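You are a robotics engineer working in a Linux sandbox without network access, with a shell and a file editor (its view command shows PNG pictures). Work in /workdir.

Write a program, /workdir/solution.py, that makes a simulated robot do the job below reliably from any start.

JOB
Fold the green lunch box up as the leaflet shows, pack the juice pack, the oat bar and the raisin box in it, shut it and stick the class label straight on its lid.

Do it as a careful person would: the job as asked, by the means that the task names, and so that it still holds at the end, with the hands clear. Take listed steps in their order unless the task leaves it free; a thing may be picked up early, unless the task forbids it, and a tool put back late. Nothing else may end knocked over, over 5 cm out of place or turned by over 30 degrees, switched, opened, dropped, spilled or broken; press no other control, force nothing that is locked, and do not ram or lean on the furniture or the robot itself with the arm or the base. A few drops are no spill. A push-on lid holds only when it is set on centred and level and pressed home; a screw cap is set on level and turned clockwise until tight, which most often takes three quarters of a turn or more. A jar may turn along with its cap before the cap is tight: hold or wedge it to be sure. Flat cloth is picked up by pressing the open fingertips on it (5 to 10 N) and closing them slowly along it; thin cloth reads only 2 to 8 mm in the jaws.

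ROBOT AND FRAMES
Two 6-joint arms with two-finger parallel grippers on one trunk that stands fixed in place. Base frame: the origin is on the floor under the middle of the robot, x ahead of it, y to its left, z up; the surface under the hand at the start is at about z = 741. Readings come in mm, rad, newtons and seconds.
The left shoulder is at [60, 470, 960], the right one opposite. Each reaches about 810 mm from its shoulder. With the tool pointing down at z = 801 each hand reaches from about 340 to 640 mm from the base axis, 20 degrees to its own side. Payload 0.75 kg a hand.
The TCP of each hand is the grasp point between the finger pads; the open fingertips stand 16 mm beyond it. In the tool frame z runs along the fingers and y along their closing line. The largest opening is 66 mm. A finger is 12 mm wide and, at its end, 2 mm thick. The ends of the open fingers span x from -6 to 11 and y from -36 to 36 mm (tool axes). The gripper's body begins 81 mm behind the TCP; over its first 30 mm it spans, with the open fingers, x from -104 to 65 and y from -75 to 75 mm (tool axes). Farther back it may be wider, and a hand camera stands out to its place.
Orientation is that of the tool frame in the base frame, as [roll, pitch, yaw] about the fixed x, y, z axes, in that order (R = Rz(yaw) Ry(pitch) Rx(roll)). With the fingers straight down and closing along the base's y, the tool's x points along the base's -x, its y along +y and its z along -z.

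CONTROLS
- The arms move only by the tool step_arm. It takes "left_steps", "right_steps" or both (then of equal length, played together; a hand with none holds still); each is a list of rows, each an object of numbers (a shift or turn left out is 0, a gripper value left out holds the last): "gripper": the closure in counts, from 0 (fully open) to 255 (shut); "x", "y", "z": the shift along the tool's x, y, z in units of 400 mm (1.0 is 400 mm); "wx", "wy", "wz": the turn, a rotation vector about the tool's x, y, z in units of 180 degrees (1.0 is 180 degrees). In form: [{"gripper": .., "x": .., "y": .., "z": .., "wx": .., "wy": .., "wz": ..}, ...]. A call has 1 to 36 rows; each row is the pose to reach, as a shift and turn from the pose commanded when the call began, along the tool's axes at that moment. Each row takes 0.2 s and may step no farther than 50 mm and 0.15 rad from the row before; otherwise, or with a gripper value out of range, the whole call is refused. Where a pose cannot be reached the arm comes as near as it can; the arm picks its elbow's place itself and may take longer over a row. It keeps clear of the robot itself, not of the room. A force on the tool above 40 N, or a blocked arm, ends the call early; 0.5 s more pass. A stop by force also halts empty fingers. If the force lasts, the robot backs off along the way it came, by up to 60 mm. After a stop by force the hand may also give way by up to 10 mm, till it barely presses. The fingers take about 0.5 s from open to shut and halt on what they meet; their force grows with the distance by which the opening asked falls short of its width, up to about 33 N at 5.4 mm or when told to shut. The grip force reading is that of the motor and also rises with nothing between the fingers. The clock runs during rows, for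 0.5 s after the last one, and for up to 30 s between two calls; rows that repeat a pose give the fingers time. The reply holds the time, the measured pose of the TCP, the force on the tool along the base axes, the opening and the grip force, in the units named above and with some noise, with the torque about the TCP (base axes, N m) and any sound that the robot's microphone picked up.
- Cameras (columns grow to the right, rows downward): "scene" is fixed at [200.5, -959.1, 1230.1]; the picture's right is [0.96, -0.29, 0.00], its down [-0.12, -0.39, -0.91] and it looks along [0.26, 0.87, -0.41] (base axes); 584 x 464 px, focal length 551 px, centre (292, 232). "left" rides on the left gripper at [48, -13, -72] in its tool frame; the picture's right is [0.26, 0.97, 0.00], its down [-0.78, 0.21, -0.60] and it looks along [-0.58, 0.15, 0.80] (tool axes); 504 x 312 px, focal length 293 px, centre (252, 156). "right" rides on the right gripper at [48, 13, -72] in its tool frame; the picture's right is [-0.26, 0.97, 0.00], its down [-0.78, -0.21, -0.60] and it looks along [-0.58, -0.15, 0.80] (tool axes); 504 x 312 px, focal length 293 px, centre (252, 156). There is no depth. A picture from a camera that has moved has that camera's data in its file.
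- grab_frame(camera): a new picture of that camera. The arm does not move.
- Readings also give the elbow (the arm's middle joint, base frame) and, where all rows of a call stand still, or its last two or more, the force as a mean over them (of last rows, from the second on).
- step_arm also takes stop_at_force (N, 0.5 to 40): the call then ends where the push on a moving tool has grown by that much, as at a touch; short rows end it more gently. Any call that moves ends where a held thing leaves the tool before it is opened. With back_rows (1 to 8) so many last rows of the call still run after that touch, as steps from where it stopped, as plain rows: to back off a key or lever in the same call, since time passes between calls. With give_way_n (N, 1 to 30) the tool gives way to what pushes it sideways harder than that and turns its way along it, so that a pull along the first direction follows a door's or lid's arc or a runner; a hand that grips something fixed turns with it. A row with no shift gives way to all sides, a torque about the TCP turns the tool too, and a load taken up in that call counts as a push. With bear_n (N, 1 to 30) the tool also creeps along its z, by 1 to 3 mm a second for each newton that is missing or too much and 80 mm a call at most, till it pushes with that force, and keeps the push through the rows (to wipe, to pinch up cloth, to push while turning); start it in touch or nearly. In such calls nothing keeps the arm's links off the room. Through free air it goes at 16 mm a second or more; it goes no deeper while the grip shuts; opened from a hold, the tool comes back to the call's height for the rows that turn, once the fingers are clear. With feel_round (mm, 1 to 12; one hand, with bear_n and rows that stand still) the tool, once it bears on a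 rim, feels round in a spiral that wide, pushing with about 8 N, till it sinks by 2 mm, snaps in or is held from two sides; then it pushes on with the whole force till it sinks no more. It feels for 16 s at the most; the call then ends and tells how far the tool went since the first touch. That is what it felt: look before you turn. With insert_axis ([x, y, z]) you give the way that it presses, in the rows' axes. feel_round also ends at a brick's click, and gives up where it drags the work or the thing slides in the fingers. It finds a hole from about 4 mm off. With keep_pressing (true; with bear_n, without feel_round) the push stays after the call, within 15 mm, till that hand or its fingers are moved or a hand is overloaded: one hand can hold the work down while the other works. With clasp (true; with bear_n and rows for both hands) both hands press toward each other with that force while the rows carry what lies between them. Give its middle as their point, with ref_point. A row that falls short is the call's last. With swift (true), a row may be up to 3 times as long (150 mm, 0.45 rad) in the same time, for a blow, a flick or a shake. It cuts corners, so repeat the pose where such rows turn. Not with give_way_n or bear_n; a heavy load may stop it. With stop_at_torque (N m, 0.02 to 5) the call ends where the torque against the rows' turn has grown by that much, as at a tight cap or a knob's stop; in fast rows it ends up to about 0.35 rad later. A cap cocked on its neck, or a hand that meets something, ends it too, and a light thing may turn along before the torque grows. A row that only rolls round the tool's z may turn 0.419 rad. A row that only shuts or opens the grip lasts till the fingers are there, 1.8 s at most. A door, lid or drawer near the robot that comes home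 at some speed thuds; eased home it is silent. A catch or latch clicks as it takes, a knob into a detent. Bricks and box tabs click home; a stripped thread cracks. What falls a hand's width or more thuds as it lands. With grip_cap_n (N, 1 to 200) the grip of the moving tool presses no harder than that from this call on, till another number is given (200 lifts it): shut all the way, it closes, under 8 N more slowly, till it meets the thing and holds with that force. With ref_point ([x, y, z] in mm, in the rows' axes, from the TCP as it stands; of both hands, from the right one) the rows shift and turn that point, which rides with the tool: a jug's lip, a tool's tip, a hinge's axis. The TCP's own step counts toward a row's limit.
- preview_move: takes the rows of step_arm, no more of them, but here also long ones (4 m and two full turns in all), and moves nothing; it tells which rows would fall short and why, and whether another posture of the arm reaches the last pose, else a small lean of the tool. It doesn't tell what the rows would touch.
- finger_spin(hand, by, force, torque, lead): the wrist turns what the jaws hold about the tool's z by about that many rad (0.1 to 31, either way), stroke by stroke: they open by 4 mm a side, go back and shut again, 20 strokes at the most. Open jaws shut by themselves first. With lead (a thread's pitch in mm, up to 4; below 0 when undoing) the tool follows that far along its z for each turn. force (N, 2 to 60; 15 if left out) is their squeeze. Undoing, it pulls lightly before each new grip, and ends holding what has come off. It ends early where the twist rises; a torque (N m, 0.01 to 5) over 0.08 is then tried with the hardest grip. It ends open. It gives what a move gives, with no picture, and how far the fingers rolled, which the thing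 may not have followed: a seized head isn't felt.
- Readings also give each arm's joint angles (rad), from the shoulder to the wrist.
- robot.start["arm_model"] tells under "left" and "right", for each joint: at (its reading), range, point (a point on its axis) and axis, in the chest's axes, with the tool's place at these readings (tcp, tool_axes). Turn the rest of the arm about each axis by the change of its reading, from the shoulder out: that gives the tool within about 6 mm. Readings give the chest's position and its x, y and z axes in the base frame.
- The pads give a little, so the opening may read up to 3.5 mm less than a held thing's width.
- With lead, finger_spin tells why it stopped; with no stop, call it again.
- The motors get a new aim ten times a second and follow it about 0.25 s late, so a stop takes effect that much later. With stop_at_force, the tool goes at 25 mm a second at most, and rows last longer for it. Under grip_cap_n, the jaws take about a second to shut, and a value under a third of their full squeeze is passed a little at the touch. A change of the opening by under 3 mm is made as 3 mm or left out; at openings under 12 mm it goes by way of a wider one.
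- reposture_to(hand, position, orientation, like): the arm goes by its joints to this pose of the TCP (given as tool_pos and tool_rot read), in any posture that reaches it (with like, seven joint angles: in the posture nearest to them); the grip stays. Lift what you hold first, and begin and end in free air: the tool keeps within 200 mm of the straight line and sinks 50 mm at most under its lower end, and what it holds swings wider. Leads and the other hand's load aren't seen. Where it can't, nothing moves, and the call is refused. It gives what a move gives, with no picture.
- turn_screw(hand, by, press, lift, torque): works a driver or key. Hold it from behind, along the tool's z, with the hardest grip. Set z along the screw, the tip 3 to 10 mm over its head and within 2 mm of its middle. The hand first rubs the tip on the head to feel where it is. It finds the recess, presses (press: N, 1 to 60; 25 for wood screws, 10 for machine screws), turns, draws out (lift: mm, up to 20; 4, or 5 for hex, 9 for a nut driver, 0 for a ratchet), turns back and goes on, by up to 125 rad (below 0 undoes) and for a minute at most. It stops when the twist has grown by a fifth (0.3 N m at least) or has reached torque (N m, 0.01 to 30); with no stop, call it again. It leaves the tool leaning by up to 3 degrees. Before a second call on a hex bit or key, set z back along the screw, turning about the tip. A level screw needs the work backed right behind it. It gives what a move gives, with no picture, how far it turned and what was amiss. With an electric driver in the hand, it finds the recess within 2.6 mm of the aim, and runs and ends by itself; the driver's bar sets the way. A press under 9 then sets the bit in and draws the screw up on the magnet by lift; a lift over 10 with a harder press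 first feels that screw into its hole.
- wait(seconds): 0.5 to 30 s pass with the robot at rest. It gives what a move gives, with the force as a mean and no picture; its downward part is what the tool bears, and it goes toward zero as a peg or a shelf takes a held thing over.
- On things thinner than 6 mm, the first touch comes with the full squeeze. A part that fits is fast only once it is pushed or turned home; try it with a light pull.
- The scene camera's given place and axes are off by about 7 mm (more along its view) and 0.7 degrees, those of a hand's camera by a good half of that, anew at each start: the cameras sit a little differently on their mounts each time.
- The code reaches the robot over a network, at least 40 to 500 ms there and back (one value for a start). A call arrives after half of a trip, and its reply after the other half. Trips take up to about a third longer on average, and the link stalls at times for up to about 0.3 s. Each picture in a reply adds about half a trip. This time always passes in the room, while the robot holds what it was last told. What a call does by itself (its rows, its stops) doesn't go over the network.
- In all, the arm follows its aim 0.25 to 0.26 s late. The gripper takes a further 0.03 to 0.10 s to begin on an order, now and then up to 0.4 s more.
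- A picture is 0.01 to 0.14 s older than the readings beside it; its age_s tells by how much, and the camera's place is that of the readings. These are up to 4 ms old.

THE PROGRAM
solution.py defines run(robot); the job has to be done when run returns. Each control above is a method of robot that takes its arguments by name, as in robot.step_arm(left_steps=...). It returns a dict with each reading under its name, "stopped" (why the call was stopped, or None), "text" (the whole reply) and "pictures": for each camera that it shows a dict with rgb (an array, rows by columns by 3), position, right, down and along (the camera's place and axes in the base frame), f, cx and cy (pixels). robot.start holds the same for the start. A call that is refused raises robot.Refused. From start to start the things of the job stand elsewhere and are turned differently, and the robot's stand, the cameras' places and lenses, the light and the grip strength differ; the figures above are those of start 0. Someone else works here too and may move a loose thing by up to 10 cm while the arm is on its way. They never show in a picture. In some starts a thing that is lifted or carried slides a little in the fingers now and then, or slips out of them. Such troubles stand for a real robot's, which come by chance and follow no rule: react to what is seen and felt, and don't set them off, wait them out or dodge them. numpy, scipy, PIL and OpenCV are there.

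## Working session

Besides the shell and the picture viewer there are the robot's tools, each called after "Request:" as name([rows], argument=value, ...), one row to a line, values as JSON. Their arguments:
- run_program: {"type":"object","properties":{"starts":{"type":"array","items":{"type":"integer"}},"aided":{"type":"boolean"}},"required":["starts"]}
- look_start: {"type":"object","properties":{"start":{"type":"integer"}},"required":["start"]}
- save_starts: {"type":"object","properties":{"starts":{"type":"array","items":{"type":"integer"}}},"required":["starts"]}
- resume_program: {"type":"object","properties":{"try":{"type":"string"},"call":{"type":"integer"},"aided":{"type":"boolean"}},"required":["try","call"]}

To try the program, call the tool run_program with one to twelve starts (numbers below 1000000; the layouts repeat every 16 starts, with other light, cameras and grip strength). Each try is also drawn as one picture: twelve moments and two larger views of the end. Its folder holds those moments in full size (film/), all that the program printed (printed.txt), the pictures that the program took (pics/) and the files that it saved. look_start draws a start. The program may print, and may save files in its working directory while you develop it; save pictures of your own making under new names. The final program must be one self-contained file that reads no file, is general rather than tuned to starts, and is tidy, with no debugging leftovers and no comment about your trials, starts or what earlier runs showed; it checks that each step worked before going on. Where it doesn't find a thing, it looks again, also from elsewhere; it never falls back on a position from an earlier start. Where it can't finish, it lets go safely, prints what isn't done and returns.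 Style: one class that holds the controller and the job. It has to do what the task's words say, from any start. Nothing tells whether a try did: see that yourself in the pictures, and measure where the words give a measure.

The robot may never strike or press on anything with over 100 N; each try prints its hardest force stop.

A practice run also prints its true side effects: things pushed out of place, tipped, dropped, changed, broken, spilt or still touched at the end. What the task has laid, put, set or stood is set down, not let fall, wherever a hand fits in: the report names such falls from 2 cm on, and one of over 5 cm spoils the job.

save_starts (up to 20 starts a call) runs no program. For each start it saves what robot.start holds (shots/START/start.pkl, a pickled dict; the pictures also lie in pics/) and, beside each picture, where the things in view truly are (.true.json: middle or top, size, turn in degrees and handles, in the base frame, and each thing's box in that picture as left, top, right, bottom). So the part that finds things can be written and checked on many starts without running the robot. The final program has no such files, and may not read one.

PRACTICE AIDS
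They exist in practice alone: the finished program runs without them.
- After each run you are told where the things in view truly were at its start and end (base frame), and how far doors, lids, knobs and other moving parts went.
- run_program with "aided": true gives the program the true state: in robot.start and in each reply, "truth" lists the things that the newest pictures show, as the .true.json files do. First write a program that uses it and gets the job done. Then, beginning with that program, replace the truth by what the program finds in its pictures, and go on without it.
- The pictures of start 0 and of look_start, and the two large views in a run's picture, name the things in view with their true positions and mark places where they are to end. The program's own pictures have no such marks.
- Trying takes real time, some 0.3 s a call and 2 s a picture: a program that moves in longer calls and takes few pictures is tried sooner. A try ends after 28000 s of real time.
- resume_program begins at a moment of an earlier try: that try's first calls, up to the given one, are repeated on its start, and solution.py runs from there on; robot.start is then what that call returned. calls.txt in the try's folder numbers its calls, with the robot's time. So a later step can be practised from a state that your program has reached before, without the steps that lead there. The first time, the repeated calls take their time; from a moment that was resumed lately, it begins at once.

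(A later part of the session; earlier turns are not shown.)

```bash
cd /workdir/dev; cat > _e.py <<'E'
from ed import *
rep('''            height = 0
            for pose, opening in legs['lead'][:1] + legs['lead']:
                self.move([(shift(height * Z) @ pose, opening)], stride=15, push=11)
                height = np.clip(self.held_up((pose, opening)), -8, 12)
''','''            for pose, opening in legs['lead'][:1] + legs['lead']:
                height = np.clip(self.held_up((pose, opening)), -8, 12)
                self.move([(shift(height * Z) @ pose, opening)], stride=15, push=11)
''')
E
python3 _e.py; for f in ../runs/1{32,37,40,41,44}_*/out.txt; do awk -v f=$f '/^DO/{d=$0} /passed its limit/&&/^  !/{print substr(f,9,11), substr(d,1,70), substr($0,5,30)}' $f; done; cat sum.sh; python3 build.py < std.py
```

```text
137_start45 DO 613 t1445 pack oat bar r -2 @407 -317 132 r379/108 619 stopped in row 2 (right ha
140_start55 DO 226 t464 fold right back ear l 130 43 -1 @392 770 152 r447/109 230 stopped in row 8 (left han
144_start74 DO 50 t109 drag box l 28 0 @238 639 -23 r245/-66 55 stopped in row 1 (left hand
#!/bin/bash
# one-paragraph digest of each run of the latest (or given) batch
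n=${1:-$(ls /workdir/runs | sort | tail -1 | cut -d_ -f1)}
for d in /workdir/runs/${n}_*; do echo "# $(basename $d): $(grep ^DO $d/out.txt | sed -E 's/^DO [0-9]+ t[0-9]+ //; s/ [lr] .*//; s/feel table/f/; s/(fold|lift|lock|pack|take|set) ([a-z])[a-z]* ?([a-z])?[a-z]* ?([a-z])?[a-z]*/\1-\2\3\4/; s/fold-//; s/ .*//' | tr '\n' ' ')"; grep -E "Setback|Error|out of reach|FAIL|force on the tool|thud|crack|leant|The label" $d/out.txt | grep -v "FAIL 0/[0-9] " | cut -c1-${W:-110} | head -${N:-8}; grep "Not done" $d/out.txt | head -1; done
```

Request:
run_program(starts=[78,79,80,81,82,83,84,85,86,87], aided=true)

```text
start 78: the program ran to its end; ended at 1736 s after 851 calls; force stops 0; side effects: none; picture: runs/148_start78/film.png
truly, at the start (base frame, mm): green lunch box middle [398.0, -5.0, 738.0], turned -124.0 degrees; juice pack middle [394.0, -435.0, 752.0], turned -129.0 degrees; green lunch box inside top [401.0, -7.0, 740.0], turned -124.0 degrees; oat bar middle [329.0, -311.0, 745.0], turned -66.0 degrees; raisin box middle [515.0, -309.0, 746.0], turned -7.0 degrees; class label middle [666.0, 338.0, 812.0], turned -118.0 degrees; green lunch box front wall middle [330.0, 41.0, 738.0], turned to 0.0 degrees (shut 90.0, open 0.0); green lunch box left front ear middle [397.0, 139.0, 738.0], turned to -0.0 degrees (shut 90.0, open 0.0); green lunch box left outer wall middle [469.0, 101.0, 738.0], turned to -0.0 degrees (shut 90.0, open 0.0); green lunch box right front ear middle [264.0, -58.0, 738.0], turned to -0.0 degrees (shut 90.0, open 0.0); green lunch box left wall top middle [488.0, 127.0, 738.0], turned to 0.0 degrees (shut 90.0, open 0.0); green lunch box right lid wing middle [474.0, -187.0, 738.0], turned to 0.0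 degrees (shut 90.0, open 0.0); green lunch box back wall middle [467.0, -52.0, 738.0], turned to -0.0 degrees (shut 90.0, open 0.0); green lunch box right back ear middle [399.0, -149.0, 738.0], turned to 0.0 degrees (shut 90.0, open 0.0); green lunch box right outer wall middle [327.0, -111.0, 738.0], turned to -0.0 degrees (shut 90.0, open 0.0); green lunch box left inner wall middle [505.0, 154.0, 738.0], turned to 0.0 degrees (shut 90.0, open 0.0)
truly, at the end (base frame, mm): class label middle [449.0, 9.0, 796.0], turned 177.0 degrees
truly, parts that move: green lunch box front wall turns from 90 (shut) to 0 (open) degrees: 0 at the start, -0.7 to 150.7 on the way, 89.4 at the end; green lunch box left front ear turns from 90 (shut) to 0 (open) degrees: -0 at the start, -38.1 to 142.5 on the way, 89.5 at the end; green lunch box left outer wall turns from 90 (shut) to 0 (open) degrees: -0 at the start, -0.5 to 91.4 on the way, 89.6 at the end; green lunch box right front ear turns from 90 (shut) to 0 (open) degrees: -0 at the start, -37.4 to 142.3 on the way, 89.5 at the end; green lunch box left wall top turns from 90 (shut) to 0 (open) degrees: 0 at the start, -0.2 to 84.3 on the way, 82.3 at the end; green lunch box right lid wing turns from 90 (shut) to 0 (open) degrees: 0 at the start, 0 to 143 on the way, 89 at the end; green lunch box back wall turns from 90 (shut) to 0 (open) degrees: -0 at the start, -0.1 to 139.5 on the way, 91.1 at the end; green lunch box right back ear turns from 90 (shut) to 0 (open) degrees: 0 at the start, -5.3 to 130.7 on the way, 89.5 at the end

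start 79: the program ran to its end; ended at 3041 s after 1247 calls; force stops 0; side effects: none; picture: runs/148_start79/film.png
truly, at the start (base frame, mm): green lunch box middle [494.0, 127.0, 732.0], turned 27.0 degrees; juice pack middle [631.0, -200.0, 745.0], turned -176.0 degrees; green lunch box inside top [492.0, 130.0, 733.0], turned 27.0 degrees; oat bar middle [519.0, -164.0, 739.0], turned 36.0 degrees; raisin box middle [420.0, -191.0, 739.0], turned 137.0 degrees; class label middle [418.0, 470.0, 806.0], turned -73.0 degrees; green lunch box left front ear middle [425.0, 0.0, 732.0], turned to -0.0 degrees (shut 90.0, open 0.0); green lunch box left inner wall middle [323.0, 41.0, 732.0], turned to 0.0 degrees (shut 90.0, open 0.0); green lunch box lid middle [420.0, 274.0, 732.0], turned to -0.0 degrees (shut 90.0, open 0.0); green lunch box left wall top middle [351.0, 55.0, 732.0], turned to 0.0 degrees (shut 90.0, open 0.0); green lunch box tuck flap middle [385.0, 343.0, 732.0], turned to -0.0 degrees (shut 90.0, open 0.0); green lunch box left outer wall middle [380.0, 69.0, 732.0], turned to -0.0 degrees (shut 90.0, open 0.0); green lunch box back wall middle [457.0, 201.0, 732.0], turned to -0.0 degrees (shut 90.0, open 0.0); green lunch box right lid wing middle [517.0, 323.0, 732.0], turned to 0.0 degrees (shut 90.0, open 0.0); green lunch box left lid wing middle [323.0, 225.0, 732.0], turned to 0.0 degrees (shut 90.0, open 0.0); green lunch box right back ear middle [563.0, 253.0, 732.0], turned to 0.0 degrees (shut 90.0, open 0.0)
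truly, at the end (base frame, mm): class label middle [485.0, -11.0, 789.0], turned -112.0 degrees; label feeder middle [459.0, 483.0, 768.0], turned -73.0 degrees
truly, parts that move: green lunch box left front ear turns from 90 (shut) to 0 (open) degrees: -0 at the start, -14.3 to 142.8 on the way, 89.5 at the end; green lunch box left inner wall turns from 90 (shut) to 0 (open) degrees: 0 at the start, 0 to 120.9 on the way, 101.3 at the end; green lunch box lid turns from 90 (shut) to 0 (open) degrees: -0 at the start, -1.1 to 91.5 on the way, 91.4 at the end; green lunch box left wall top turns from 90 (shut) to 0 (open) degrees: 0 at the start, 0 to 93.9 on the way, 77.8 at the end; green lunch box tuck flap turns from 90 (shut) to 0 (open) degrees: -0 at the start, -8.2 to 125 on the way, 88.2 at the end; green lunch box left outer wall turns from 90 (shut) to 0 (open) degrees: -0 at the start, -6 to 91.6 on the way, 89.7 at the end; green lunch box back wall turns from 90 (shut) to 0 (open) degrees: -0 at the start, -0.3 to 140.5 on the way, 91.1 at the end; green lunch box right lid wing turns from 90 (shut) to 0 (open) degrees: 0 at the start, -17.6 to 139.7 on the way, 89 at the end

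start 80: the program ran to its end; ended at 1756 s after 779 calls; force stops 0; side effects: none; picture: runs/148_start80/film.png
truly, at the start (base frame, mm): green lunch box middle [346.0, -134.0, 743.0], turned -60.0 degrees; juice pack middle [426.0, -389.0, 757.0], turned 12.0 degrees; green lunch box inside top [350.0, -132.0, 745.0], turned -60.0 degrees; oat bar middle [534.0, -466.0, 750.0], turned 138.0 degrees; raisin box middle [294.0, -412.0, 751.0], turned 49.0 degrees; class label middle [629.0, 252.0, 817.0], turned -122.0 degrees; green lunch box left back ear middle [358.0, 9.0, 743.0], turned to 0.0 degrees (shut 90.0, open 0.0); green lunch box left outer wall middle [282.0, -24.0, 743.0], turned to -0.0 degrees (shut 90.0, open 0.0); green lunch box left wall top middle [266.0, 4.0, 743.0], turned to 0.0 degrees (shut 90.0, open 0.0); green lunch box left lid wing middle [435.0, 42.0, 743.0], turned to 0.0 degrees (shut 90.0, open 0.0); green lunch box left inner wall middle [250.0, 32.0, 743.0], turned to 0.0 degrees (shut 90.0, open 0.0); green lunch box back wall middle [418.0, -93.0, 743.0], turned to -0.0 degrees (shut 90.0, open 0.0); green lunch box lid middle [489.0, -52.0, 743.0], turned to -0.0 degrees (shut 90.0, open 0.0); green lunch box left front ear middle [216.0, -72.0, 743.0], turned to -0.0 degrees (shut 90.0, open 0.0); green lunch box front wall middle [274.0, -176.0, 743.0], turned to 0.0 degrees (shut 90.0, open 0.0); green lunch box tuck flap middle [556.0, -13.0, 743.0], turned to -0.0 degrees (shut 90.0, open 0.0)
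truly, at the end (base frame, mm): class label middle [413.0, 6.0, 801.0], turned -157.0 degrees
truly, parts that move: green lunch box left back ear turns from 90 (shut) to 0 (open) degrees: 0 at the start, -6 to 111.6 on the way, 89.5 at the end; green lunch box left outer wall turns from 90 (shut) to 0 (open) degrees: -0 at the start, -0 to 90.9 on the way, 89.5 at the end; green lunch box left wall top turns from 90 (shut) to 0 (open) degrees: 0 at the start, 0 to 88.7 on the way, 86.9 at the end; green lunch box left lid wing turns from 90 (shut) to 0 (open) degrees: 0 at the start, 0 to 140.7 on the way, 88.9 at the end; green lunch box left inner wall turns from 90 (shut) to 0 (open) degrees: 0 at the start, 0 to 124.3 on the way, 92.4 at the end; green lunch box back wall turns from 90 (shut) to 0 (open) degrees: -0 at the start, -0.1 to 140.3 on the way, 91.1 at the end; green lunch box lid turns from 90 (shut) to 0 (open) degrees: -0 at the start, -1.7 to 91.5 on the way, 91.4 at the end; green lunch box left front ear turns from 90 (shut) to 0 (open) degrees: -0 at the start, -11.9 to 142.5 on the way, 89.5 at the end

start 81: the program ran to its end; ended at 1534 s after 848 calls; force stops 0; side effects: none; picture: runs/148_start81/film.png
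truly, at the start (base frame, mm): green lunch box middle [406.0, 114.0, 751.0], turned 100.0 degrees; juice pack middle [401.0, -222.0, 765.0], turned -45.0 degrees; green lunch box inside top [402.0, 113.0, 753.0], turned 100.0 degrees; oat bar middle [571.0, -125.0, 758.0], turned -66.0 degrees; raisin box middle [315.0, -150.0, 759.0], turned -80.0 degrees; class label middle [277.0, 546.0, 825.0], turned -69.0 degrees; green lunch box left back ear middle [345.0, -17.0, 751.0], turned to 0.0 degrees (shut 90.0, open 0.0); green lunch box left inner wall middle [438.0, -75.0, 751.0], turned to 0.0 degrees (shut 90.0, open 0.0); green lunch box left lid wing middle [261.0, -20.0, 751.0], turned to 0.0 degrees (shut 90.0, open 0.0); green lunch box left wall top middle [433.0, -44.0, 751.0], turned to 0.0 degrees (shut 90.0, open 0.0); green lunch box right outer wall middle [385.0, 240.0, 751.0], turned to -0.0 degrees (shut 90.0, open 0.0); green lunch box right wall top middle [379.0, 271.0, 751.0], turned to 0.0 degrees (shut 90.0, open 0.0); green lunch box right inner wall middle [374.0, 303.0, 751.0], turned to 0.0 degrees (shut 90.0, open 0.0); green lunch box left outer wall middle [427.0, -12.0, 751.0], turned to -0.0 degrees (shut 90.0, open 0.0); green lunch box right back ear middle [306.0, 217.0, 751.0], turned to 0.0 degrees (shut 90.0, open 0.0); green lunch box right front ear middle [467.0, 244.0, 751.0], turned to -0.0 degrees (shut 90.0, open 0.0)
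truly, at the end (base frame, mm): class label middle [449.0, 155.0, 809.0], turned -168.0 degrees; label feeder middle [317.0, 561.0, 787.0], turned -69.0 degrees; leaflet middle [609.0, 384.0, 883.0], turned -56.0 degrees; green lunch box front wall middle [450.0, 205.0, 780.0], turned to 89.4 degrees (shut 90.0, open 0.0); green lunch box tuck flap middle [451.0, 202.0, 779.0], turned to 88.1 degrees (shut 90.0, open 0.0); green lunch box right wall top middle [366.0, 134.0, 810.0], turned to 83.5 degrees (shut 90.0, open 0.0); green lunch box right lid wing middle [374.0, 135.0, 786.0], turned to 88.7 degrees (shut 90.0, open 0.0); green lunch box right inner wall middle [370.0, 135.0, 782.0], turned to 96.0 degrees (shut 90.0, open 0.0); green lunch box right outer wall middle [363.0, 134.0, 781.0], turned to 89.6 degrees (shut 90.0, open 0.0); green lunch box lid middle [460.0, 151.0, 807.0], turned to 91.5 degrees (shut 90.0, open 0.0)
truly, parts that move: green lunch box left back ear turns from 90 (shut) to 0 (open) degrees: 0 at the start, -5.7 to 130.2 on the way, 89.5 at the end; green lunch box left inner wall turns from 90 (shut) to 0 (open) degrees: 0 at the start, 0 to 110.9 on the way, 95.4 at the end; green lunch box left lid wing turns from 90 (shut) to 0 (open) degrees: 0 at the start, -25.9 to 141.7 on the way, 89 at the end; green lunch box left wall top turns from 90 (shut) to 0 (open) degrees: 0 at the start, 0 to 85.5 on the way, 83.8 at the end; green lunch box right outer wall turns from 90 (shut) to 0 (open) degrees: -0 at the start, -0 to 91.3 on the way, 89.6 at the end; green lunch box right wall top turns from 90 (shut) to 0 (open) degrees: 0 at the start, 0 to 98 on the way, 83.5 at the end; green lunch box right inner wall turns from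 90 (shut) to 0 (open) degrees: 0 at the start, 0 to 108.8 on the way, 96 at the end; green lunch box left outer wall turns from 90 (shut) to 0 (open) degrees: -0 at the start, -0.1 to 91.4 on the way, 89.5 at the end

start 82: the program ran to its end; ended at 1008 s after 571 calls; force stops 0; side effects: none; picture: runs/148_start82/film.png
truly, at the start (base frame, mm): green lunch box middle [312.0, 430.0, 750.0], turned -15.0 degrees; juice pack middle [594.0, 207.0, 763.0], turned 6.0 degrees; green lunch box inside top [313.0, 434.0, 751.0], turned -15.0 degrees; oat bar middle [613.0, 527.0, 757.0], turned -6.0 degrees; raisin box middle [724.0, 405.0, 757.0], turned 98.0 degrees; class label middle [170.0, 785.0, 824.0], turned -53.0 degrees; green lunch box right outer wall middle [436.0, 398.0, 750.0], turned to -0.0 degrees (shut 90.0, open 0.0); green lunch box right back ear middle [448.0, 479.0, 750.0], turned to 0.0 degrees (shut 90.0, open 0.0); green lunch box right wall top middle [467.0, 390.0, 750.0], turned to 0.0 degrees (shut 90.0, open 0.0); green lunch box back wall middle [333.0, 511.0, 750.0], turned to -0.0 degrees (shut 90.0, open 0.0); green lunch box right inner wall middle [498.0, 382.0, 750.0], turned to 0.0 degrees (shut 90.0, open 0.0); green lunch box right front ear middle [406.0, 321.0, 750.0], turned to -0.0 degrees (shut 90.0, open 0.0); green lunch box right lid wing middle [459.0, 563.0, 750.0], turned to 0.0 degrees (shut 90.0, open 0.0); green lunch box front wall middle [291.0, 350.0, 750.0], turned to 0.0 degrees (shut 90.0, open 0.0); green lunch box lid middle [354.0, 589.0, 750.0], turned to -0.0 degrees (shut 90.0, open 0.0); green lunch box left back ear middle [218.0, 539.0, 750.0], turned to 0.0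 degrees (shut 90.0, open 0.0)
truly, at the end (base frame, mm): green lunch box middle [417.0, 482.0, 750.0], turned 97.0 degrees; juice pack middle [404.0, 533.0, 766.0], turned -84.0 degrees; green lunch box inside top [413.0, 481.0, 751.0], turned 97.0 degrees; oat bar middle [613.0, 527.0, 757.0], turned -6.0 degrees; raisin box middle [808.0, 401.0, 757.0], turned 97.0 degrees; class label middle [170.0, 785.0, 824.0], turned -53.0 degrees; green lunch box tuck flap middle [360.0, 475.0, 938.0], turned to 0.0 degrees (shut 90.0, open 0.0); green lunch box lid middle [361.0, 475.0, 860.0], turned to -0.3 degrees (shut 90.0, open 0.0); green lunch box right lid wing middle [349.0, 583.0, 861.0], turned to 0.1 degrees (shut 90.0, open 0.0); green lunch box left lid wing middle [371.0, 368.0, 861.0], turned to -9.4 degrees (shut 90.0, open 0.0); green lunch box back wall middle [363.0, 475.0, 779.0], turned to 89.2 degrees (shut 90.0, open 0.0); green lunch box right wall top middle [405.0, 576.0, 808.0], turned to 83.2 degrees (shut 90.0, open 0.0); green lunch box left wall top middle [428.0, 387.0, 808.0], turned to 84.3 degrees (shut 90.0, open 0.0); green lunch box left back ear middle [397.0, 384.0, 778.0], turned to 89.5 degrees (shut 90.0, open 0.0); green lunch box right inner wall middle [406.0, 572.0, 780.0], turned to 96.1 degrees (shut 90.0, open 0.0); green lunch box right outer wall middle [405.0, 580.0, 779.0], turned to 89.5 degrees (shut 90.0, open 0.0)
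truly, parts that move: green lunch box right outer wall turns from 90 (shut) to 0 (open) degrees: -0 at the start, -0.3 to 92 on the way, 89.5 at the end; green lunch box right back ear turns from 90 (shut) to 0 (open) degrees: 0 at the start, -1.2 to 129.7 on the way, 89.5 at the end; green lunch box right wall top turns from 90 (shut) to 0 (open) degrees: 0 at the start, 0 to 96.3 on the way, 83.2 at the end; green lunch box back wall turns from 90 (shut) to 0 (open) degrees: -0 at the start, -0.4 to 140 on the way, 89.2 at the end; green lunch box right inner wall turns from 90 (shut) to 0 (open) degrees: 0 at the start, 0 to 100.2 on the way, 96.1 at the end; green lunch box right front ear turns from 90 (shut) to 0 (open) degrees: -0 at the start, -33.9 to 141.9 on the way, 89.5 at the end; green lunch box right lid wing turns from 90 (shut) to 0 (open) degrees: 0 at the start, 0 to 0.1 on the way, 0.1 at the end; green lunch box front wall turns from 90 (shut) to 0 (open) degrees: 0 at the start, 0 to 149.6 on the way, 89.3 at the end

start 83: the program ran to its end; ended at 1833 s after 888 calls; force stops 0; side effects: none; picture: runs/148_start83/film.png
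truly, at the start (base frame, mm): green lunch box middle [354.0, -8.0, 741.0], turned -39.0 degrees; juice pack middle [376.0, -325.0, 755.0], turned 147.0 degrees; green lunch box inside top [357.0, -5.0, 743.0], turned -39.0 degrees; oat bar middle [660.0, -250.0, 748.0], turned 114.0 degrees; raisin box middle [551.0, -313.0, 749.0], turned 36.0 degrees; green lunch box right front ear middle [396.0, -146.0, 741.0], turned to -0.0 degrees (shut 90.0, open 0.0); green lunch box front wall middle [303.0, -73.0, 741.0], turned to 0.0 degrees (shut 90.0, open 0.0); green lunch box right outer wall middle [454.0, -88.0, 741.0], turned to -0.0 degrees (shut 90.0, open 0.0); green lunch box right wall top middle [479.0, -108.0, 741.0], turned to 0.0 degrees (shut 90.0, open 0.0); green lunch box right inner wall middle [504.0, -128.0, 741.0], turned to 0.0 degrees (shut 90.0, open 0.0); green lunch box left outer wall middle [255.0, 72.0, 741.0], turned to -0.0 degrees (shut 90.0, open 0.0); green lunch box left wall top middle [230.0, 92.0, 741.0], turned to 0.0 degrees (shut 90.0, open 0.0); green lunch box left back ear middle [313.0, 130.0, 741.0], turned to 0.0 degrees (shut 90.0, open 0.0); green lunch box left inner wall middle [205.0, 112.0, 741.0], turned to 0.0 degrees (shut 90.0, open 0.0); green lunch box left front ear middle [211.0, 3.0, 741.0], turned to -0.0 degrees (shut 90.0, open 0.0); green lunch box back wall middle [406.0, 57.0, 741.0], turned to -0.0 degrees (shut 90.0, open 0.0)
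truly, at the end (base frame, mm): class label middle [387.0, 60.0, 798.0], turned 103.0 degrees; label feeder middle [301.0, 414.0, 777.0], turned -63.0 degrees
truly, parts that move: green lunch box right front ear turns from 90 (shut) to 0 (open) degrees: -0 at the start, -15.9 to 137.7 on the way, 89.5 at the end; green lunch box front wall turns from 90 (shut) to 0 (open) degrees: 0 at the start, 0 to 142.7 on the way, 89.3 at the end; green lunch box right outer wall turns from 90 (shut) to 0 (open) degrees: -0 at the start, -4.5 to 91.8 on the way, 89.5 at the end; green lunch box right wall top turns from 90 (shut) to 0 (open) degrees: 0 at the start, -0.5 to 86.7 on the way, 86.6 at the end; green lunch box right inner wall turns from 90 (shut) to 0 (open) degrees: 0 at the start, 0 to 119.7 on the way, 92.7 at the end; green lunch box left outer wall turns from 90 (shut) to 0 (open) degrees: -0 at the start, -0 to 92.1 on the way, 89.6 at the end; green lunch box left wall top turns from 90 (shut) to 0 (open) degrees: 0 at the start, 0 to 94.3 on the way, 82.9 at the end; green lunch box left back ear turns from 90 (shut) to 0 (open) degrees: 0 at the start, -7.1 to 128.7 on the way, 89.5 at the end

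start 84: the program ran to its end; ended at 1467 s after 821 calls; force stops 0; side effects: none; picture: runs/148_start84/film.png
truly, at the start (base frame, mm): green lunch box middle [355.0, -97.0, 750.0], turned -100.0 degrees; juice pack middle [627.0, -315.0, 764.0], turned 110.0 degrees; green lunch box inside top [359.0, -98.0, 752.0], turned -100.0 degrees; oat bar middle [361.0, -508.0, 757.0], turned -81.0 degrees; raisin box middle [355.0, -367.0, 758.0], turned -63.0 degrees; class label middle [623.0, 246.0, 824.0], turned -86.0 degrees; green lunch box left outer wall middle [377.0, 29.0, 750.0], turned to -0.0 degrees (shut 90.0, open 0.0); green lunch box left wall top middle [382.0, 60.0, 750.0], turned to 0.0 degrees (shut 90.0, open 0.0); green lunch box left front ear middle [295.0, 33.0, 750.0], turned to -0.0 degrees (shut 90.0, open 0.0); green lunch box left inner wall middle [387.0, 92.0, 750.0], turned to 0.0 degrees (shut 90.0, open 0.0); green lunch box left back ear middle [456.0, 6.0, 750.0], turned to 0.0 degrees (shut 90.0, open 0.0); green lunch box front wall middle [274.0, -83.0, 750.0], turned to -0.0 degrees (shut 90.0, open 0.0); green lunch box back wall middle [437.0, -111.0, 750.0], turned to -0.0 degrees (shut 90.0, open 0.0); green lunch box left lid wing middle [536.0, -18.0, 750.0], turned to 0.0 degrees (shut 90.0, open 0.0); green lunch box lid middle [518.0, -125.0, 750.0], turned to -0.0 degrees (shut 90.0, open 0.0); green lunch box right front ear middle [255.0, -200.0, 750.0], turned to -0.0 degrees (shut 90.0, open 0.0)
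truly, at the end (base frame, mm): class label middle [468.0, 7.0, 808.0], turned 163.0 degrees
truly, parts that move: green lunch box left outer wall turns from 90 (shut) to 0 (open) degrees: -0 at the start, -0 to 91.4 on the way, 89.6 at the end; green lunch box left wall top turns from 90 (shut) to 0 (open) degrees: 0 at the start, 0 to 95.6 on the way, 82.9 at the end; green lunch box left front ear turns from 90 (shut) to 0 (open) degrees: -0 at the start, -15.3 to 142.1 on the way, 89.5 at the end; green lunch box left inner wall turns from 90 (shut) to 0 (open) degrees: 0 at the start, 0 to 101.2 on the way, 96.4 at the end; green lunch box left back ear turns from 90 (shut) to 0 (open) degrees: 0 at the start, -6.7 to 129.7 on the way, 89.5 at the end; green lunch box front wall turns from 90 (shut) to 0 (open) degrees: -0 at the start, -1.8 to 142.5 on the way, 89.3 at the end; green lunch box back wall turns from 90 (shut) to 0 (open) degrees: -0 at the start, -0 to 140.6 on the way, 91.2 at the end; green lunch box left lid wing turns from 90 (shut) to 0 (open) degrees: 0 at the start, 0 to 144.2 on the way, 89 at the end

start 85: the program ran to its end; ended at 1754 s after 892 calls; force stops 0; side effects: none; picture: runs/148_start85/film.png
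truly, at the start (base frame, mm): green lunch box middle [240.0, 11.0, 738.0], turned -84.0 degrees; juice pack middle [368.0, -310.0, 751.0], turned 35.0 degrees; green lunch box inside top [244.0, 11.0, 739.0], turned -84.0 degrees; oat bar middle [493.0, -235.0, 745.0], turned -128.0 degrees; raisin box middle [564.0, 29.0, 745.0], turned -161.0 degrees; class label middle [355.0, 405.0, 811.0], turned -69.0 degrees; green lunch box right back ear middle [333.0, -99.0, 738.0], turned to 0.0 degrees (shut 90.0, open 0.0); green lunch box right wall top middle [256.0, -148.0, 738.0], turned to 0.0 degrees (shut 90.0, open 0.0); green lunch box right outer wall middle [253.0, -116.0, 738.0], turned to -0.0 degrees (shut 90.0, open 0.0); green lunch box right inner wall middle [259.0, -180.0, 738.0], turned to 0.0 degrees (shut 90.0, open 0.0); green lunch box right lid wing middle [415.0, -81.0, 738.0], turned to 0.0 degrees (shut 90.0, open 0.0); green lunch box back wall middle [323.0, 19.0, 738.0], turned to -0.0 degrees (shut 90.0, open 0.0); green lunch box left back ear middle [310.0, 137.0, 738.0], turned to 0.0 degrees (shut 90.0, open 0.0); green lunch box right front ear middle [171.0, -115.0, 738.0], turned to -0.0 degrees (shut 90.0, open 0.0); green lunch box lid middle [404.0, 27.0, 738.0], turned to -0.0 degrees (shut 90.0, open 0.0); green lunch box left lid wing middle [394.0, 134.0, 738.0], turned to 0.0 degrees (shut 90.0, open 0.0)
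truly, at the end (base frame, mm): class label middle [312.0, 31.0, 795.0], turned 106.0 degrees; label feeder middle [395.0, 421.0, 774.0], turned -69.0 degrees; green lunch box left wall top middle [278.0, 131.0, 796.0], turned to 82.0 degrees (shut 90.0, open 0.0); green lunch box left outer wall middle [277.0, 135.0, 767.0], turned to 89.6 degrees (shut 90.0, open 0.0); green lunch box left inner wall middle [279.0, 128.0, 768.0], turned to 97.3 degrees (shut 90.0, open 0.0); green lunch box left lid wing middle [281.0, 124.0, 772.0], turned to 89.0 degrees (shut 90.0, open 0.0)
truly, parts that move: green lunch box right back ear turns from 90 (shut) to 0 (open) degrees: 0 at the start, -5.8 to 129.4 on the way, 89.5 at the end; green lunch box right wall top turns from 90 (shut) to 0 (open) degrees: 0 at the start, 0 to 85.8 on the way, 85.8 at the end; green lunch box right outer wall turns from 90 (shut) to 0 (open) degrees: -0 at the start, -2.3 to 92 on the way, 89.5 at the end; green lunch box right inner wall turns from 90 (shut) to 0 (open) degrees: 0 at the start, 0 to 98.7 on the way, 93.5 at the end; green lunch box right lid wing turns from 90 (shut) to 0 (open) degrees: 0 at the start, -25.5 to 142.6 on the way, 89 at the end; green lunch box back wall turns from 90 (shut) to 0 (open) degrees: -0 at the start, -0.1 to 140.1 on the way, 91.3 at the end; green lunch box left back ear turns from 90 (shut) to 0 (open) degrees: 0 at the start, -8.4 to 129.6 on the way, 89.5 at the end; green lunch box right front ear turns from 90 (shut) to 0 (open) degrees: -0 at the start, -16.1 to 137.9 on the way, 89.5 at the end

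start 86: the program ran to its end; ended at 1262 s after 698 calls; force stops 0; side effects: none; picture: runs/148_start86/film.png
truly, at the start (base frame, mm): green lunch box middle [344.0, 547.0, 747.0], turned -57.0 degrees; juice pack middle [594.0, 387.0, 761.0], turned -85.0 degrees; green lunch box inside top [347.0, 549.0, 749.0], turned -57.0 degrees; oat bar middle [710.0, 491.0, 754.0], turned -128.0 degrees; raisin box middle [661.0, 604.0, 755.0], turned 28.0 degrees; class label middle [173.0, 862.0, 821.0], turned -31.0 degrees; green lunch box right front ear middle [340.0, 403.0, 747.0], turned to -0.0 degrees (shut 90.0, open 0.0); green lunch box right outer wall middle [413.0, 440.0, 747.0], turned to -0.0 degrees (shut 90.0, open 0.0); green lunch box right wall top middle [431.0, 413.0, 747.0], turned to 0.0 degrees (shut 90.0, open 0.0); green lunch box right inner wall middle [448.0, 386.0, 747.0], turned to 0.0 degrees (shut 90.0, open 0.0); green lunch box front wall middle [274.0, 502.0, 747.0], turned to 0.0 degrees (shut 90.0, open 0.0); green lunch box right back ear middle [477.0, 492.0, 747.0], turned to 0.0 degrees (shut 90.0, open 0.0); green lunch box back wall middle [414.0, 592.0, 747.0], turned to -0.0 degrees (shut 90.0, open 0.0); green lunch box right lid wing middle [541.0, 546.0, 747.0], turned to 0.0 degrees (shut 90.0, open 0.0); green lunch box left front ear middle [211.0, 602.0, 747.0], turned to -0.0 degrees (shut 90.0, open 0.0); green lunch box lid middle [482.0, 636.0, 747.0], turned to -0.0 degrees (shut 90.0, open 0.0)
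truly, at the end (base frame, mm): class label middle [407.0, 505.0, 804.0], turned 6.0 degrees; green lunch box right wall top middle [328.0, 497.0, 806.0], turned to 83.2 degrees (shut 90.0, open 0.0); green lunch box right lid wing middle [336.0, 497.0, 782.0], turned to 89.0 degrees (shut 90.0, open 0.0); green lunch box right outer wall middle [325.0, 496.0, 776.0], turned to 89.6 degrees (shut 90.0, open 0.0); green lunch box right inner wall middle [332.0, 497.0, 777.0], turned to 96.0 degrees (shut 90.0, open 0.0); green lunch box lid middle [423.0, 505.0, 803.0], turned to 91.3 degrees (shut 90.0, open 0.0); green lunch box back wall middle [428.0, 452.0, 776.0], turned to 91.2 degrees (shut 90.0, open 0.0); green lunch box front wall middle [418.0, 560.0, 776.0], turned to 89.2 degrees (shut 90.0, open 0.0); green lunch box tuck flap middle [418.0, 557.0, 775.0], turned to 88.3 degrees (shut 90.0, open 0.0); green lunch box left wall top middle [517.0, 514.0, 806.0], turned to 78.6 degrees (shut 90.0, open 0.0); green lunch box left lid wing middle [510.0, 513.0, 782.0], turned to 89.0 degrees (shut 90.0, open 0.0); green lunch box left inner wall middle [514.0, 514.0, 778.0], turned to 100.5 degrees (shut 90.0, open 0.0); green lunch box left outer wall middle [521.0, 515.0, 776.0], turned to 89.6 degrees (shut 90.0, open 0.0)
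truly, parts that move: green lunch box right front ear turns from 90 (shut) to 0 (open) degrees: -0 at the start, -13.3 to 142.9 on the way, 89.5 at the end; green lunch box right outer wall turns from 90 (shut) to 0 (open) degrees: -0 at the start, -0 to 91.7 on the way, 89.6 at the end; green lunch box right wall top turns from 90 (shut) to 0 (open) degrees: 0 at the start, 0 to 97.9 on the way, 83.2 at the end; green lunch box right inner wall turns from 90 (shut) to 0 (open) degrees: 0 at the start, 0 to 100.3 on the way, 96 at the end; green lunch box front wall turns from 90 (shut) to 0 (open) degrees: 0 at the start, -1.8 to 141.6 on the way, 89.2 at the end; green lunch box right back ear turns from 90 (shut) to 0 (open) degrees: 0 at the start, -1.2 to 127.9 on the way, 89.5 at the end; green lunch box back wall turns from 90 (shut) to 0 (open) degrees: -0 at the start, -0 to 139.3 on the way, 91.2 at the end; green lunch box right lid wing turns from 90 (shut) to 0 (open) degrees: 0 at the start, 0 to 141.4 on the way, 89 at the end

start 87: the program ran to its end; ended at 1865 s after 957 calls; force stops 0; side effects: none; picture: runs/148_start87/film.png
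truly, at the start (base frame, mm): green lunch box middle [347.0, 133.0, 736.0], turned 156.0 degrees; juice pack middle [551.0, -362.0, 750.0], turned -81.0 degrees; green lunch box inside top [345.0, 129.0, 738.0], turned 156.0 degrees; oat bar middle [403.0, -161.0, 743.0], turned -156.0 degrees; raisin box middle [657.0, -235.0, 744.0], turned -66.0 degrees; class label middle [281.0, 350.0, 810.0], turned -56.0 degrees; green lunch box left lid wing middle [380.0, -62.0, 736.0], turned to 0.0 degrees (shut 90.0, open 0.0); green lunch box tuck flap middle [250.0, -89.0, 736.0], turned to -0.0 degrees (shut 90.0, open 0.0); green lunch box lid middle [281.0, -18.0, 736.0], turned to -0.0 degrees (shut 90.0, open 0.0); green lunch box front wall middle [380.0, 209.0, 736.0], turned to 0.0 degrees (shut 90.0, open 0.0); green lunch box right outer wall middle [230.0, 184.0, 736.0], turned to -0.0 degrees (shut 90.0, open 0.0); green lunch box right front ear middle [271.0, 255.0, 736.0], turned to -0.0 degrees (shut 90.0, open 0.0); green lunch box right wall top middle [200.0, 197.0, 736.0], turned to 0.0 degrees (shut 90.0, open 0.0); green lunch box back wall middle [313.0, 57.0, 736.0], turned to -0.0 degrees (shut 90.0, open 0.0); green lunch box left back ear middle [423.0, 11.0, 736.0], turned to 0.0 degrees (shut 90.0, open 0.0); green lunch box right back ear middle [205.0, 105.0, 736.0], turned to 0.0 degrees (shut 90.0, open 0.0)
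truly, at the end (base frame, mm): class label middle [381.0, 49.0, 794.0], turned -133.0 degrees; label feeder middle [316.0, 374.0, 772.0], turned -56.0 degrees; green lunch box left front ear middle [436.0, 146.0, 764.0], turned to 89.5 degrees (shut 90.0, open 0.0)
truly, parts that move: green lunch box left lid wing turns from 90 (shut) to 0 (open) degrees: 0 at the start, -0.2 to 143.4 on the way, 89 at the end; green lunch box tuck flap turns from 90 (shut) to 0 (open) degrees: -0 at the start, -3.4 to 117.7 on the way, 88 at the end; green lunch box lid turns from 90 (shut) to 0 (open) degrees: -0 at the start, -1.2 to 91.5 on the way, 91.5 at the end; green lunch box front wall turns from 90 (shut) to 0 (open) degrees: 0 at the start, -2.5 to 145.2 on the way, 89.3 at the end; green lunch box right outer wall turns from 90 (shut) to 0 (open) degrees: -0 at the start, -0.8 to 91.7 on the way, 89.5 at the end; green lunch box right front ear turns from 90 (shut) to 0 (open) degrees: -0 at the start, -22.3 to 143.2 on the way, 89.5 at the end; green lunch box right wall top turns from 90 (shut) to 0 (open) degrees: 0 at the start, -0.4 to 86.5 on the way, 85.2 at the end; green lunch box back wall turns from 90 (shut) to 0 (open) degrees: -0 at the start, -3 to 140.2 on the way, 91 at the end
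```

```bash
cd /workdir; (cd dev; python3 final.py); for d in runs/148_*; do echo "# $d $(grep -c ^DO $d/out.txt)"; grep -E "^Setback|Error|thud|The label" $d/out.txt | cut -c1-110; grep items $d/out.txt | tail -1 | cut -c1-130; done; tail -22 runs/148_start82/out.txt | cut -c1-120; dev/sum.sh 148 | grep start79
```

```text
# runs/148_start78 50
Setback in packing the juice pack: stopped in row 6 (right hand): the held thing left the tool; the commanded 
Setback in packing the oat bar: stopped in row 5 (right hand): the held thing left the tool; the commanded pos
The label lies on the lid, 0 degrees from straight.
  items cla [12. -4. 61.] -1 t3;
# runs/148_start79 62
The label lies on the lid, 1 degrees from straight.
  items cla [12. -3. 60.] 1 t3;
# runs/148_start80 41
The label lies on the lid, 0 degrees from straight.
  items cla [11. -2. 60.] -1 t3;
# runs/148_start81 45
The label lies on the lid, 1 degrees from straight.
  items jui [63. 10. 21.] 2 t0; rai [-52.  18.  15.] 2 t0; oat [ 1.  8. 14.] 2 t0; cla [11. -5. 62.] 2 t3;
# runs/148_start82 29
Setback in packing the raisin box: the fingers missed the raisin box
Setback in packing the raisin box: the raisin box lay out of reach
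Setback in packing the raisin box: the raisin box lay out of reach
Setback in packing the raisin box: the raisin box lay out of reach
  items jui [53.  6. 18.] -1 t0;
# runs/148_start83 53
Setback in packing the raisin box: the fingers missed the raisin box
Setback in sticking the label on: there is no room to stick the label on
The label lies on the lid, 1 degrees from straight.
  items cla [26.  0. 61.] 89 t3;
# runs/148_start84 45
The label lies on the lid, 0 degrees from straight.
  items cla [15.  3. 64.] 1 t3;
# runs/148_start85 54
  ! 604 heard: thud stopped in row 7 (left hand): the held thing left the tool
Setback in packing the raisin box: stopped in row 7 (left hand): the held thing left the tool; the commanded p
Setback in shutting the lid: the arm fell short
The label lies on the lid, 2 degrees from straight.
  items cla [11.  5. 60.] -0 t3;
# runs/148_start86 36
The label lies on the lid, 1 degrees from straight.
  items jui [67. 13. 21.] -4 t0; rai [-58.  22.  15.] -1 t0; oat [-4. 15. 14.] 1 t0; cla [16. -1. 61.] 1 t3;
# runs/148_start87 59
Setback in folding the box: the fingers missed the raisin box
The label lies on the lid, 1 degrees from straight.
  items cla [13. -4. 60.] -0 t3;
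find10 492 juice pack 50 0.67 [ 0.3  6.8 -3.1] 0
obs63 493 sl ok 101/104 mv 3 1  | d[2.9 5.8 0.6] 0.2 t0 fl=0 lt=84 rt=83 ri=96
  items jui [53.  6. 18.] -1 t0;
DO 497 t884 take raisin box l 0 180 @423 480 97 r363/95
Setback in packing the raisin box: the fingers missed the raisin box
obs64 509 sll ok 180/188 mv 1 -0 lw:-10 | d[1.7 5.  0.7] 0.5 t0 fl=0 lt=84 rt=83 ri=96
find13 513 raisin box 70 0.67 [-3.7 -7.5 -0.2] 14
DO 516 t919 draw raisin box into reach l 48 1 @422 481 97 r362/95
Setback in packing the raisin box: the raisin box lay out of reach
obs65 529 sll ok 195/201 mv 1 0 lw:-12 | d[2.7 5.  0.7] 0.2 t0 lt=84 li=95 lw=-9 rt=83 ri=96
DO 536 t951 draw raisin box into reach l 48 1 @422 480 97 r362/95
Setback in packing the raisin box: the raisin box lay out of reach
obs66 549 sll ok 195/201 mv 1 0  | d[2.7 5.6 0.7] 0.2 t0 lt=84 li=95 lw=-9 rt=83 ri=96
DO 556 t982 draw raisin box into reach l 48 1 @423 480 97 r363/95
Setback in packing the raisin box: the raisin box lay out of reach
obs67 569 sll ok 196/202 mv 0 -0  | d[2.6 5.3 0.7] 0.2 t0 lt=84 li=95 lw=-9 rt=83 ri=96
Not done: packing the raisin box
Not done: packing the oat bar
Not done: shutting the lid
Not done: sticking the label on
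Not done: pressing the label down
== MARK end 571 t 1007.7 cpu 97
# 148_start79: f f f f f f take-jp set-jpa take-rb set-rba take-ob set-oba drag lift-lfe lift-lfe lift-lfe tow f f f f f lift-rbe slide b lfe rfe slide slide rbe slide ro ro slide lbe slide lo slide lo slide right lock-lw slide ro slide lock-rw take-jp pack-jp take-rb pack-rb take-ob pack-ob rw lw lw lw f shut drag take-l stick press 
```

```bash
cd /workdir/dev; cat > _t.py <<'E'
from core import *
R=Replay('148_start82')
for (n,c),e in R.log['pics'].items():
    t=e['truth'].get('raisin box')
    if n>490 and t and c!='scene': print(n,t['centre'],t['yaw'],end=' | ')
j=R.at('s536'); print(); print(j.things['raisin box'].pose[:3,3],j.state[TABLE],np.degrees(j.offsets('left')),JOINT_LOW,JOINT_HIGH,FOOD)
st=j.raking('raisin box','left'); why(j,st)
poses,_=j.course(st.plan(pitch=48,flip=1)); print(j.inverse('left',poses,1)[:5]); print([apply(p,TIP).round() for p in poses[:5]])
E
python3 _t.py; sed -n 536,548p ../runs/148_start82/calls.txt | tr '\n' ';'; grep -A2 "^DO 536" ../runs/148_start82/out.txt; python3 pv.py 148_start82 3 0.8 500 513 519 524 539 545
```

```text
492 [724.0, 405.0, 757.0] 98.0 | 493 [724.0, 405.0, 757.0] 98.0 | 497 [724.0, 405.0, 757.0] 98.0 | 500 [724.0, 405.0, 757.0] 98.0 | 506 [808.0, 401.0, 757.0] 97.0 | 509 [808.0, 401.0, 757.0] 97.0 | 513 [808.0, 401.0, 757.0] 97.0 | 516 [808.0, 401.0, 757.0] 97.0 | 518 [808.0, 401.0, 757.0] 97.0 | 526 [808.0, 401.0, 757.0] 97.0 | 529 [808.0, 401.0, 757.0] 97.0 | 533 [808.0, 401.0, 757.0] 97.0 | 536 [808.0, 401.0, 757.0] 97.0 | 538 [808.0, 401.0, 757.0] 97.0 | 546 [808.0, 401.0, 757.0] 97.0 | 549 [808.0, 401.0, 757.0] 97.0 | 553 [808.0, 401.0, 757.0] 97.0 | 556 [808.0, 401.0, 757.0] 97.0 | 558 [808.0, 401.0, 757.0] 97.0 | 566 [808.0, 401.0, 757.0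] 97.0 | 569 [808.0, 401.0, 757.0] 97.0 | 
[815.86 398.7  756.84] 747.8426931618442 [ 0.11  0.08 -0.39 -0.58 -1.25  0.26] [-2.2  -1.7   0.42 -2.98 -1.77 -2.98] [2.2  1.2  3.   2.98 2.15 2.98] {'juice pack': array([45., 78., 30.]), 'raisin box': array([42., 60., 18.]), 'oat bar': array([32., 84., 17.])}
35 1 left 1 room -0.22 j2 {} clear -24 cmd 30
35 1 left -1 room -0.22 j2 {} clear -24 cmd 30
35 -1 left 1 room -0.22 j2 {} clear -24 cmd 30
35 -1 left -1 room -0.22 j2 {} clear -24 cmd 30
42 1 left 1 room -0.22 j2 {} clear -23 cmd 30
42 1 left -1 room -0.22 j2 {} clear -23 cmd 30
42 -1 left 1 room -0.22 j2 {} clear -20 cmd 30
42 -1 left -1 room -0.22 j2 {} clear -20 cmd 30
48 1 left 1 room 0.03 j1 {} clear 18 cmd 30
48 1 left -1 room -0.16 j3 {} clear 18 cmd 30
48 -1 left 1 room -0.15 j5 {} clear 19 cmd 30
48 -1 left -1 room -0.16 j3 {} clear 19 cmd 30
[[-0.09  1.12  0.6  -0.01  0.8   0.01]
 [-0.09  1.13  0.69 -0.01  0.6   0.01]
 [-0.09  1.17  0.73 -0.01  0.43  0.02]
 [-0.09  1.17  0.77 -0.02  0.36  0.02]
 [-0.09  1.17  0.77 -0.02  0.36  0.02]]
[array([775., 407., 817.]), array([785., 406., 796.]), array([795., 405., 775.]), array([795., 405., 767.]), array([795., 405., 767.])]
536 946.0 s grab_frame;537 950.8 s step_arm;538 950.9 s grab_frame;539 952.8 s step_arm;540 953.6 s step_arm;541 956.2 s step_arm;542 957.1 s step_arm;543 959.3 s step_arm;544 961.7 s step_arm;545 964.3 s step_arm;546 964.3 s grab_frame;547 964.4 s grab_frame;548 970.2 s step_arm;DO 536 t951 draw raisin box into reach l 48 1 @422 480 97 r362/95
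Setback in packing the raisin box: the raisin box lay out of reach
obs66 549 sll ok 195/201 mv 1 0  | d[2.7 5.6 0.7] 0.2 t0 lt=84 li=95 lw=-9 rt=83 ri=96
```

View /tmp/m.png

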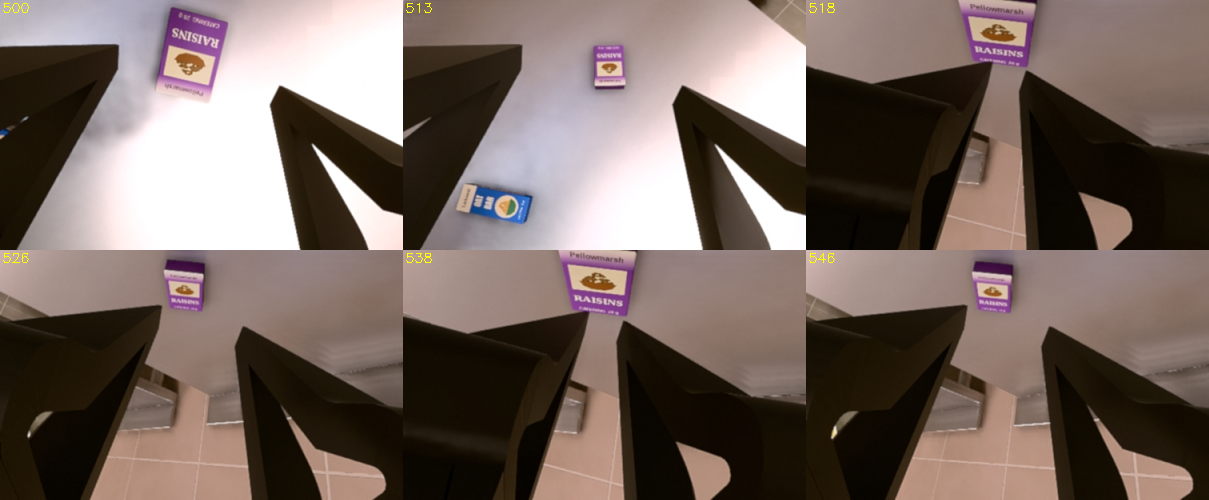

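```bash
cd /workdir/dev; cat > _tt.py <<'E'
def test(j):
    j.verbose=2; st=j.raking('raisin box','left')
    def act(legs,**v):
        j.move(legs['enter'],stride=12); print('soft',j.softness())
        for p in (3,6,9):
            j.move(legs['lead'][:1],push=p,dwell=1); j.robot.grab_frame(camera='left'); print(j.robot.n,j.robot.truth['raisin box']['centre'])
        j.robot.grab_frame(camera='scene')
        P,O=j.rows(legs['lead'],20)
        for w in zip(P,O):
            j.insist([w],stride=8,push=9); j.robot.grab_frame(camera='left'); print(j.robot.n,j.robot.truth['raisin box']['centre'])
        j.move(legs['leave'])
    j.perform(st._replace(act=act),may_shift=False)
E
python3 build.py 148_start82 s536 < _tt.py
```

```text
resume 148_start82 536
```

Request:
resume_program(try="148_start82", call=536, aided=true)

```text
start 82: the program ran to its end; ended at 962 s after 19 calls; force stops 0; side effects: none; picture: runs/149_start82/film.png
truly, at the start (base frame, mm): green lunch box middle [312.0, 430.0, 750.0], turned -15.0 degrees; juice pack middle [594.0, 207.0, 763.0], turned 6.0 degrees; green lunch box inside top [313.0, 434.0, 751.0], turned -15.0 degrees; oat bar middle [613.0, 527.0, 757.0], turned -6.0 degrees; raisin box middle [724.0, 405.0, 757.0], turned 98.0 degrees; class label middle [170.0, 785.0, 824.0], turned -53.0 degrees; green lunch box right outer wall middle [436.0, 398.0, 750.0], turned to -0.0 degrees (shut 90.0, open 0.0); green lunch box right back ear middle [448.0, 479.0, 750.0], turned to 0.0 degrees (shut 90.0, open 0.0); green lunch box right wall top middle [467.0, 390.0, 750.0], turned to 0.0 degrees (shut 90.0, open 0.0); green lunch box back wall middle [333.0, 511.0, 750.0], turned to -0.0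 degrees (shut 90.0, open 0.0); green lunch box right inner wall middle [498.0, 382.0, 750.0], turned to 0.0 degrees (shut 90.0, open 0.0); green lunch box right front ear middle [406.0, 321.0, 750.0], turned to -0.0 degrees (shut 90.0, open 0.0); green lunch box right lid wing middle [459.0, 563.0, 750.0], turned to 0.0 degrees (shut 90.0, open 0.0); green lunch box front wall middle [291.0, 350.0, 750.0], turned to 0.0 degrees (shut 90.0, open 0.0); green lunch box lid middle [354.0, 589.0, 750.0], turned to -0.0 degrees (shut 90.0, open 0.0); green lunch box left back ear middle [218.0, 539.0, 750.0], turned to 0.0 degrees (shut 90.0, open 0.0)
truly, at the end (base frame, mm): green lunch box middle [417.0, 482.0, 750.0], turned 97.0 degrees; juice pack middle [404.0, 533.0, 766.0], turned -84.0 degrees; oat bar middle [613.0, 527.0, 757.0], turned -6.0 degrees; raisin box middle [808.0, 401.0, 757.0], turned 97.0 degrees; class label middle [170.0, 785.0, 824.0], turned -53.0 degrees; green lunch box front wall middle [471.0, 488.0, 779.0], turned to 89.3 degrees (shut 90.0, open 0.0); green lunch box left wall top middle [428.0, 387.0, 808.0], turned to 84.3 degrees (shut 90.0, open 0.0); green lunch box left outer wall middle [428.0, 384.0, 779.0], turned to 89.5 degrees (shut 90.0, open 0.0); green lunch box left lid wing middle [371.0, 368.0, 861.0], turned to -9.4 degrees (shut 90.0, open 0.0); green lunch box right wall top middle [405.0, 576.0, 808.0], turned to 83.2 degrees (shut 90.0, open 0.0); green lunch box right inner wall middle [406.0, 572.0, 780.0], turned to 96.1 degrees (shut 90.0, open 0.0); green lunch box back wall middle [363.0, 475.0, 779.0], turned to 89.2 degrees (shut 90.0, open 0.0); green lunch box lid middle [361.0, 475.0, 860.0], turned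 to -0.3 degrees (shut 90.0, open 0.0); green lunch box tuck flap middle [360.0, 475.0, 938.0], turned to 0.0 degrees (shut 90.0, open 0.0); green lunch box right lid wing middle [349.0, 583.0, 861.0], turned to 0.1 degrees (shut 90.0, open 0.0)
truly, parts that move: green lunch box right outer wall turns from 90 (shut) to 0 (open) degrees: -0 at the start, -0.3 to 92 on the way, 89.5 at the end; green lunch box right back ear turns from 90 (shut) to 0 (open) degrees: 0 at the start, -1.2 to 129.7 on the way, 89.5 at the end; green lunch box right wall top turns from 90 (shut) to 0 (open) degrees: 0 at the start, 0 to 96.3 on the way, 83.2 at the end; green lunch box back wall turns from 90 (shut) to 0 (open) degrees: -0 at the start, -0.4 to 140 on the way, 89.2 at the end; green lunch box right inner wall turns from 90 (shut) to 0 (open) degrees: 0 at the start, 0 to 100.2 on the way, 96.1 at the end; green lunch box right front ear turns from 90 (shut) to 0 (open) degrees: -0 at the start, -33.9 to 141.9 on the way, 89.5 at the end; green lunch box right lid wing turns from 90 (shut) to 0 (open) degrees: 0 at the start, 0 to 0.1 on the way, 0.1 at the end; green lunch box front wall turns from 90 (shut) to 0 (open) degrees: 0 at the start, 0 to 149.6 on the way, 89.3 at the end
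```

```bash
cd /workdir; cut -c1-150 runs/149_start82/out.txt; cd dev; python3 pv.py 149_start82 3 0.8 541 543 545
```

```text
DO 536 t950 draw raisin box into reach l 48 1 @422 480 97 r362/95
  mv 539 err [-1.2 -1.4  5.6] F [-0. -5.  5.] w 14/14.0 0 p0 [ 0 -6 -1 -2  0  5] -++--+
soft 2.2411116792578314
  mv 540 err [-1.4 -1.8  6.8] F [-0. -1.  7.] w 14/14.0 0 p3 [  0 -14  -2  -4  -8   2] -++-++
541 [808.0, 401.0, 757.0]
  mv 542 err [-1.1 -1.9  6.8] F [-1. -4.  9.] w 14/14.0 0 p6 [  0 -21  -5   0 -13  -1] -++-++
543 [808.0, 401.0, 757.0]
  mv 544 err [-0.8 -1.2  5. ] F [ 3. 10. 13.] w 14/14.0 0 p9 [  0 -23 -14   1  -5   2] -++-++
545 [808.0, 401.0, 757.0]
  mv 547 err [ 0.2  3.7 -8.2] F [ -3. -14.  -5.] w 14/14.0 0 p9 [ -1 -10  -6   3  -3  -5] --+--+
548 [808.0, 401.0, 757.0]
  mv 549 err [  0.3   4.6 -12.2] F [ -3. -15.  -7.] w 14/14.0 0 p9 [-1 -2 -8  4 -3 -7] 0-+--+
550 [808.0, 401.0, 757.0]
  mv 551 err [  0.2   6.1 -13.2] F [ -3. -15.  -6.] w 14/14.0 0 p9 [-1 -2 -3  0 -2 -1] 0-+--+
552 [808.0, 401.0, 757.0]
  mv 553 err [ -0.1   4.9 -11.8] F [ -2. -13.  -6.] w 14/14.0 0 p9 [-1 -1 -7  0 -2 -4] 0-+--+
554 [808.0, 401.0, 757.0]
  mv 555 err [-0.3  1.9 -7.3] F [ 2.  8. -2.] w 14/14.0 0 p0 [ -1   7   9   0 -11   2] 0+-++-
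== MARK end 555 t 961.6 cpu 1
```

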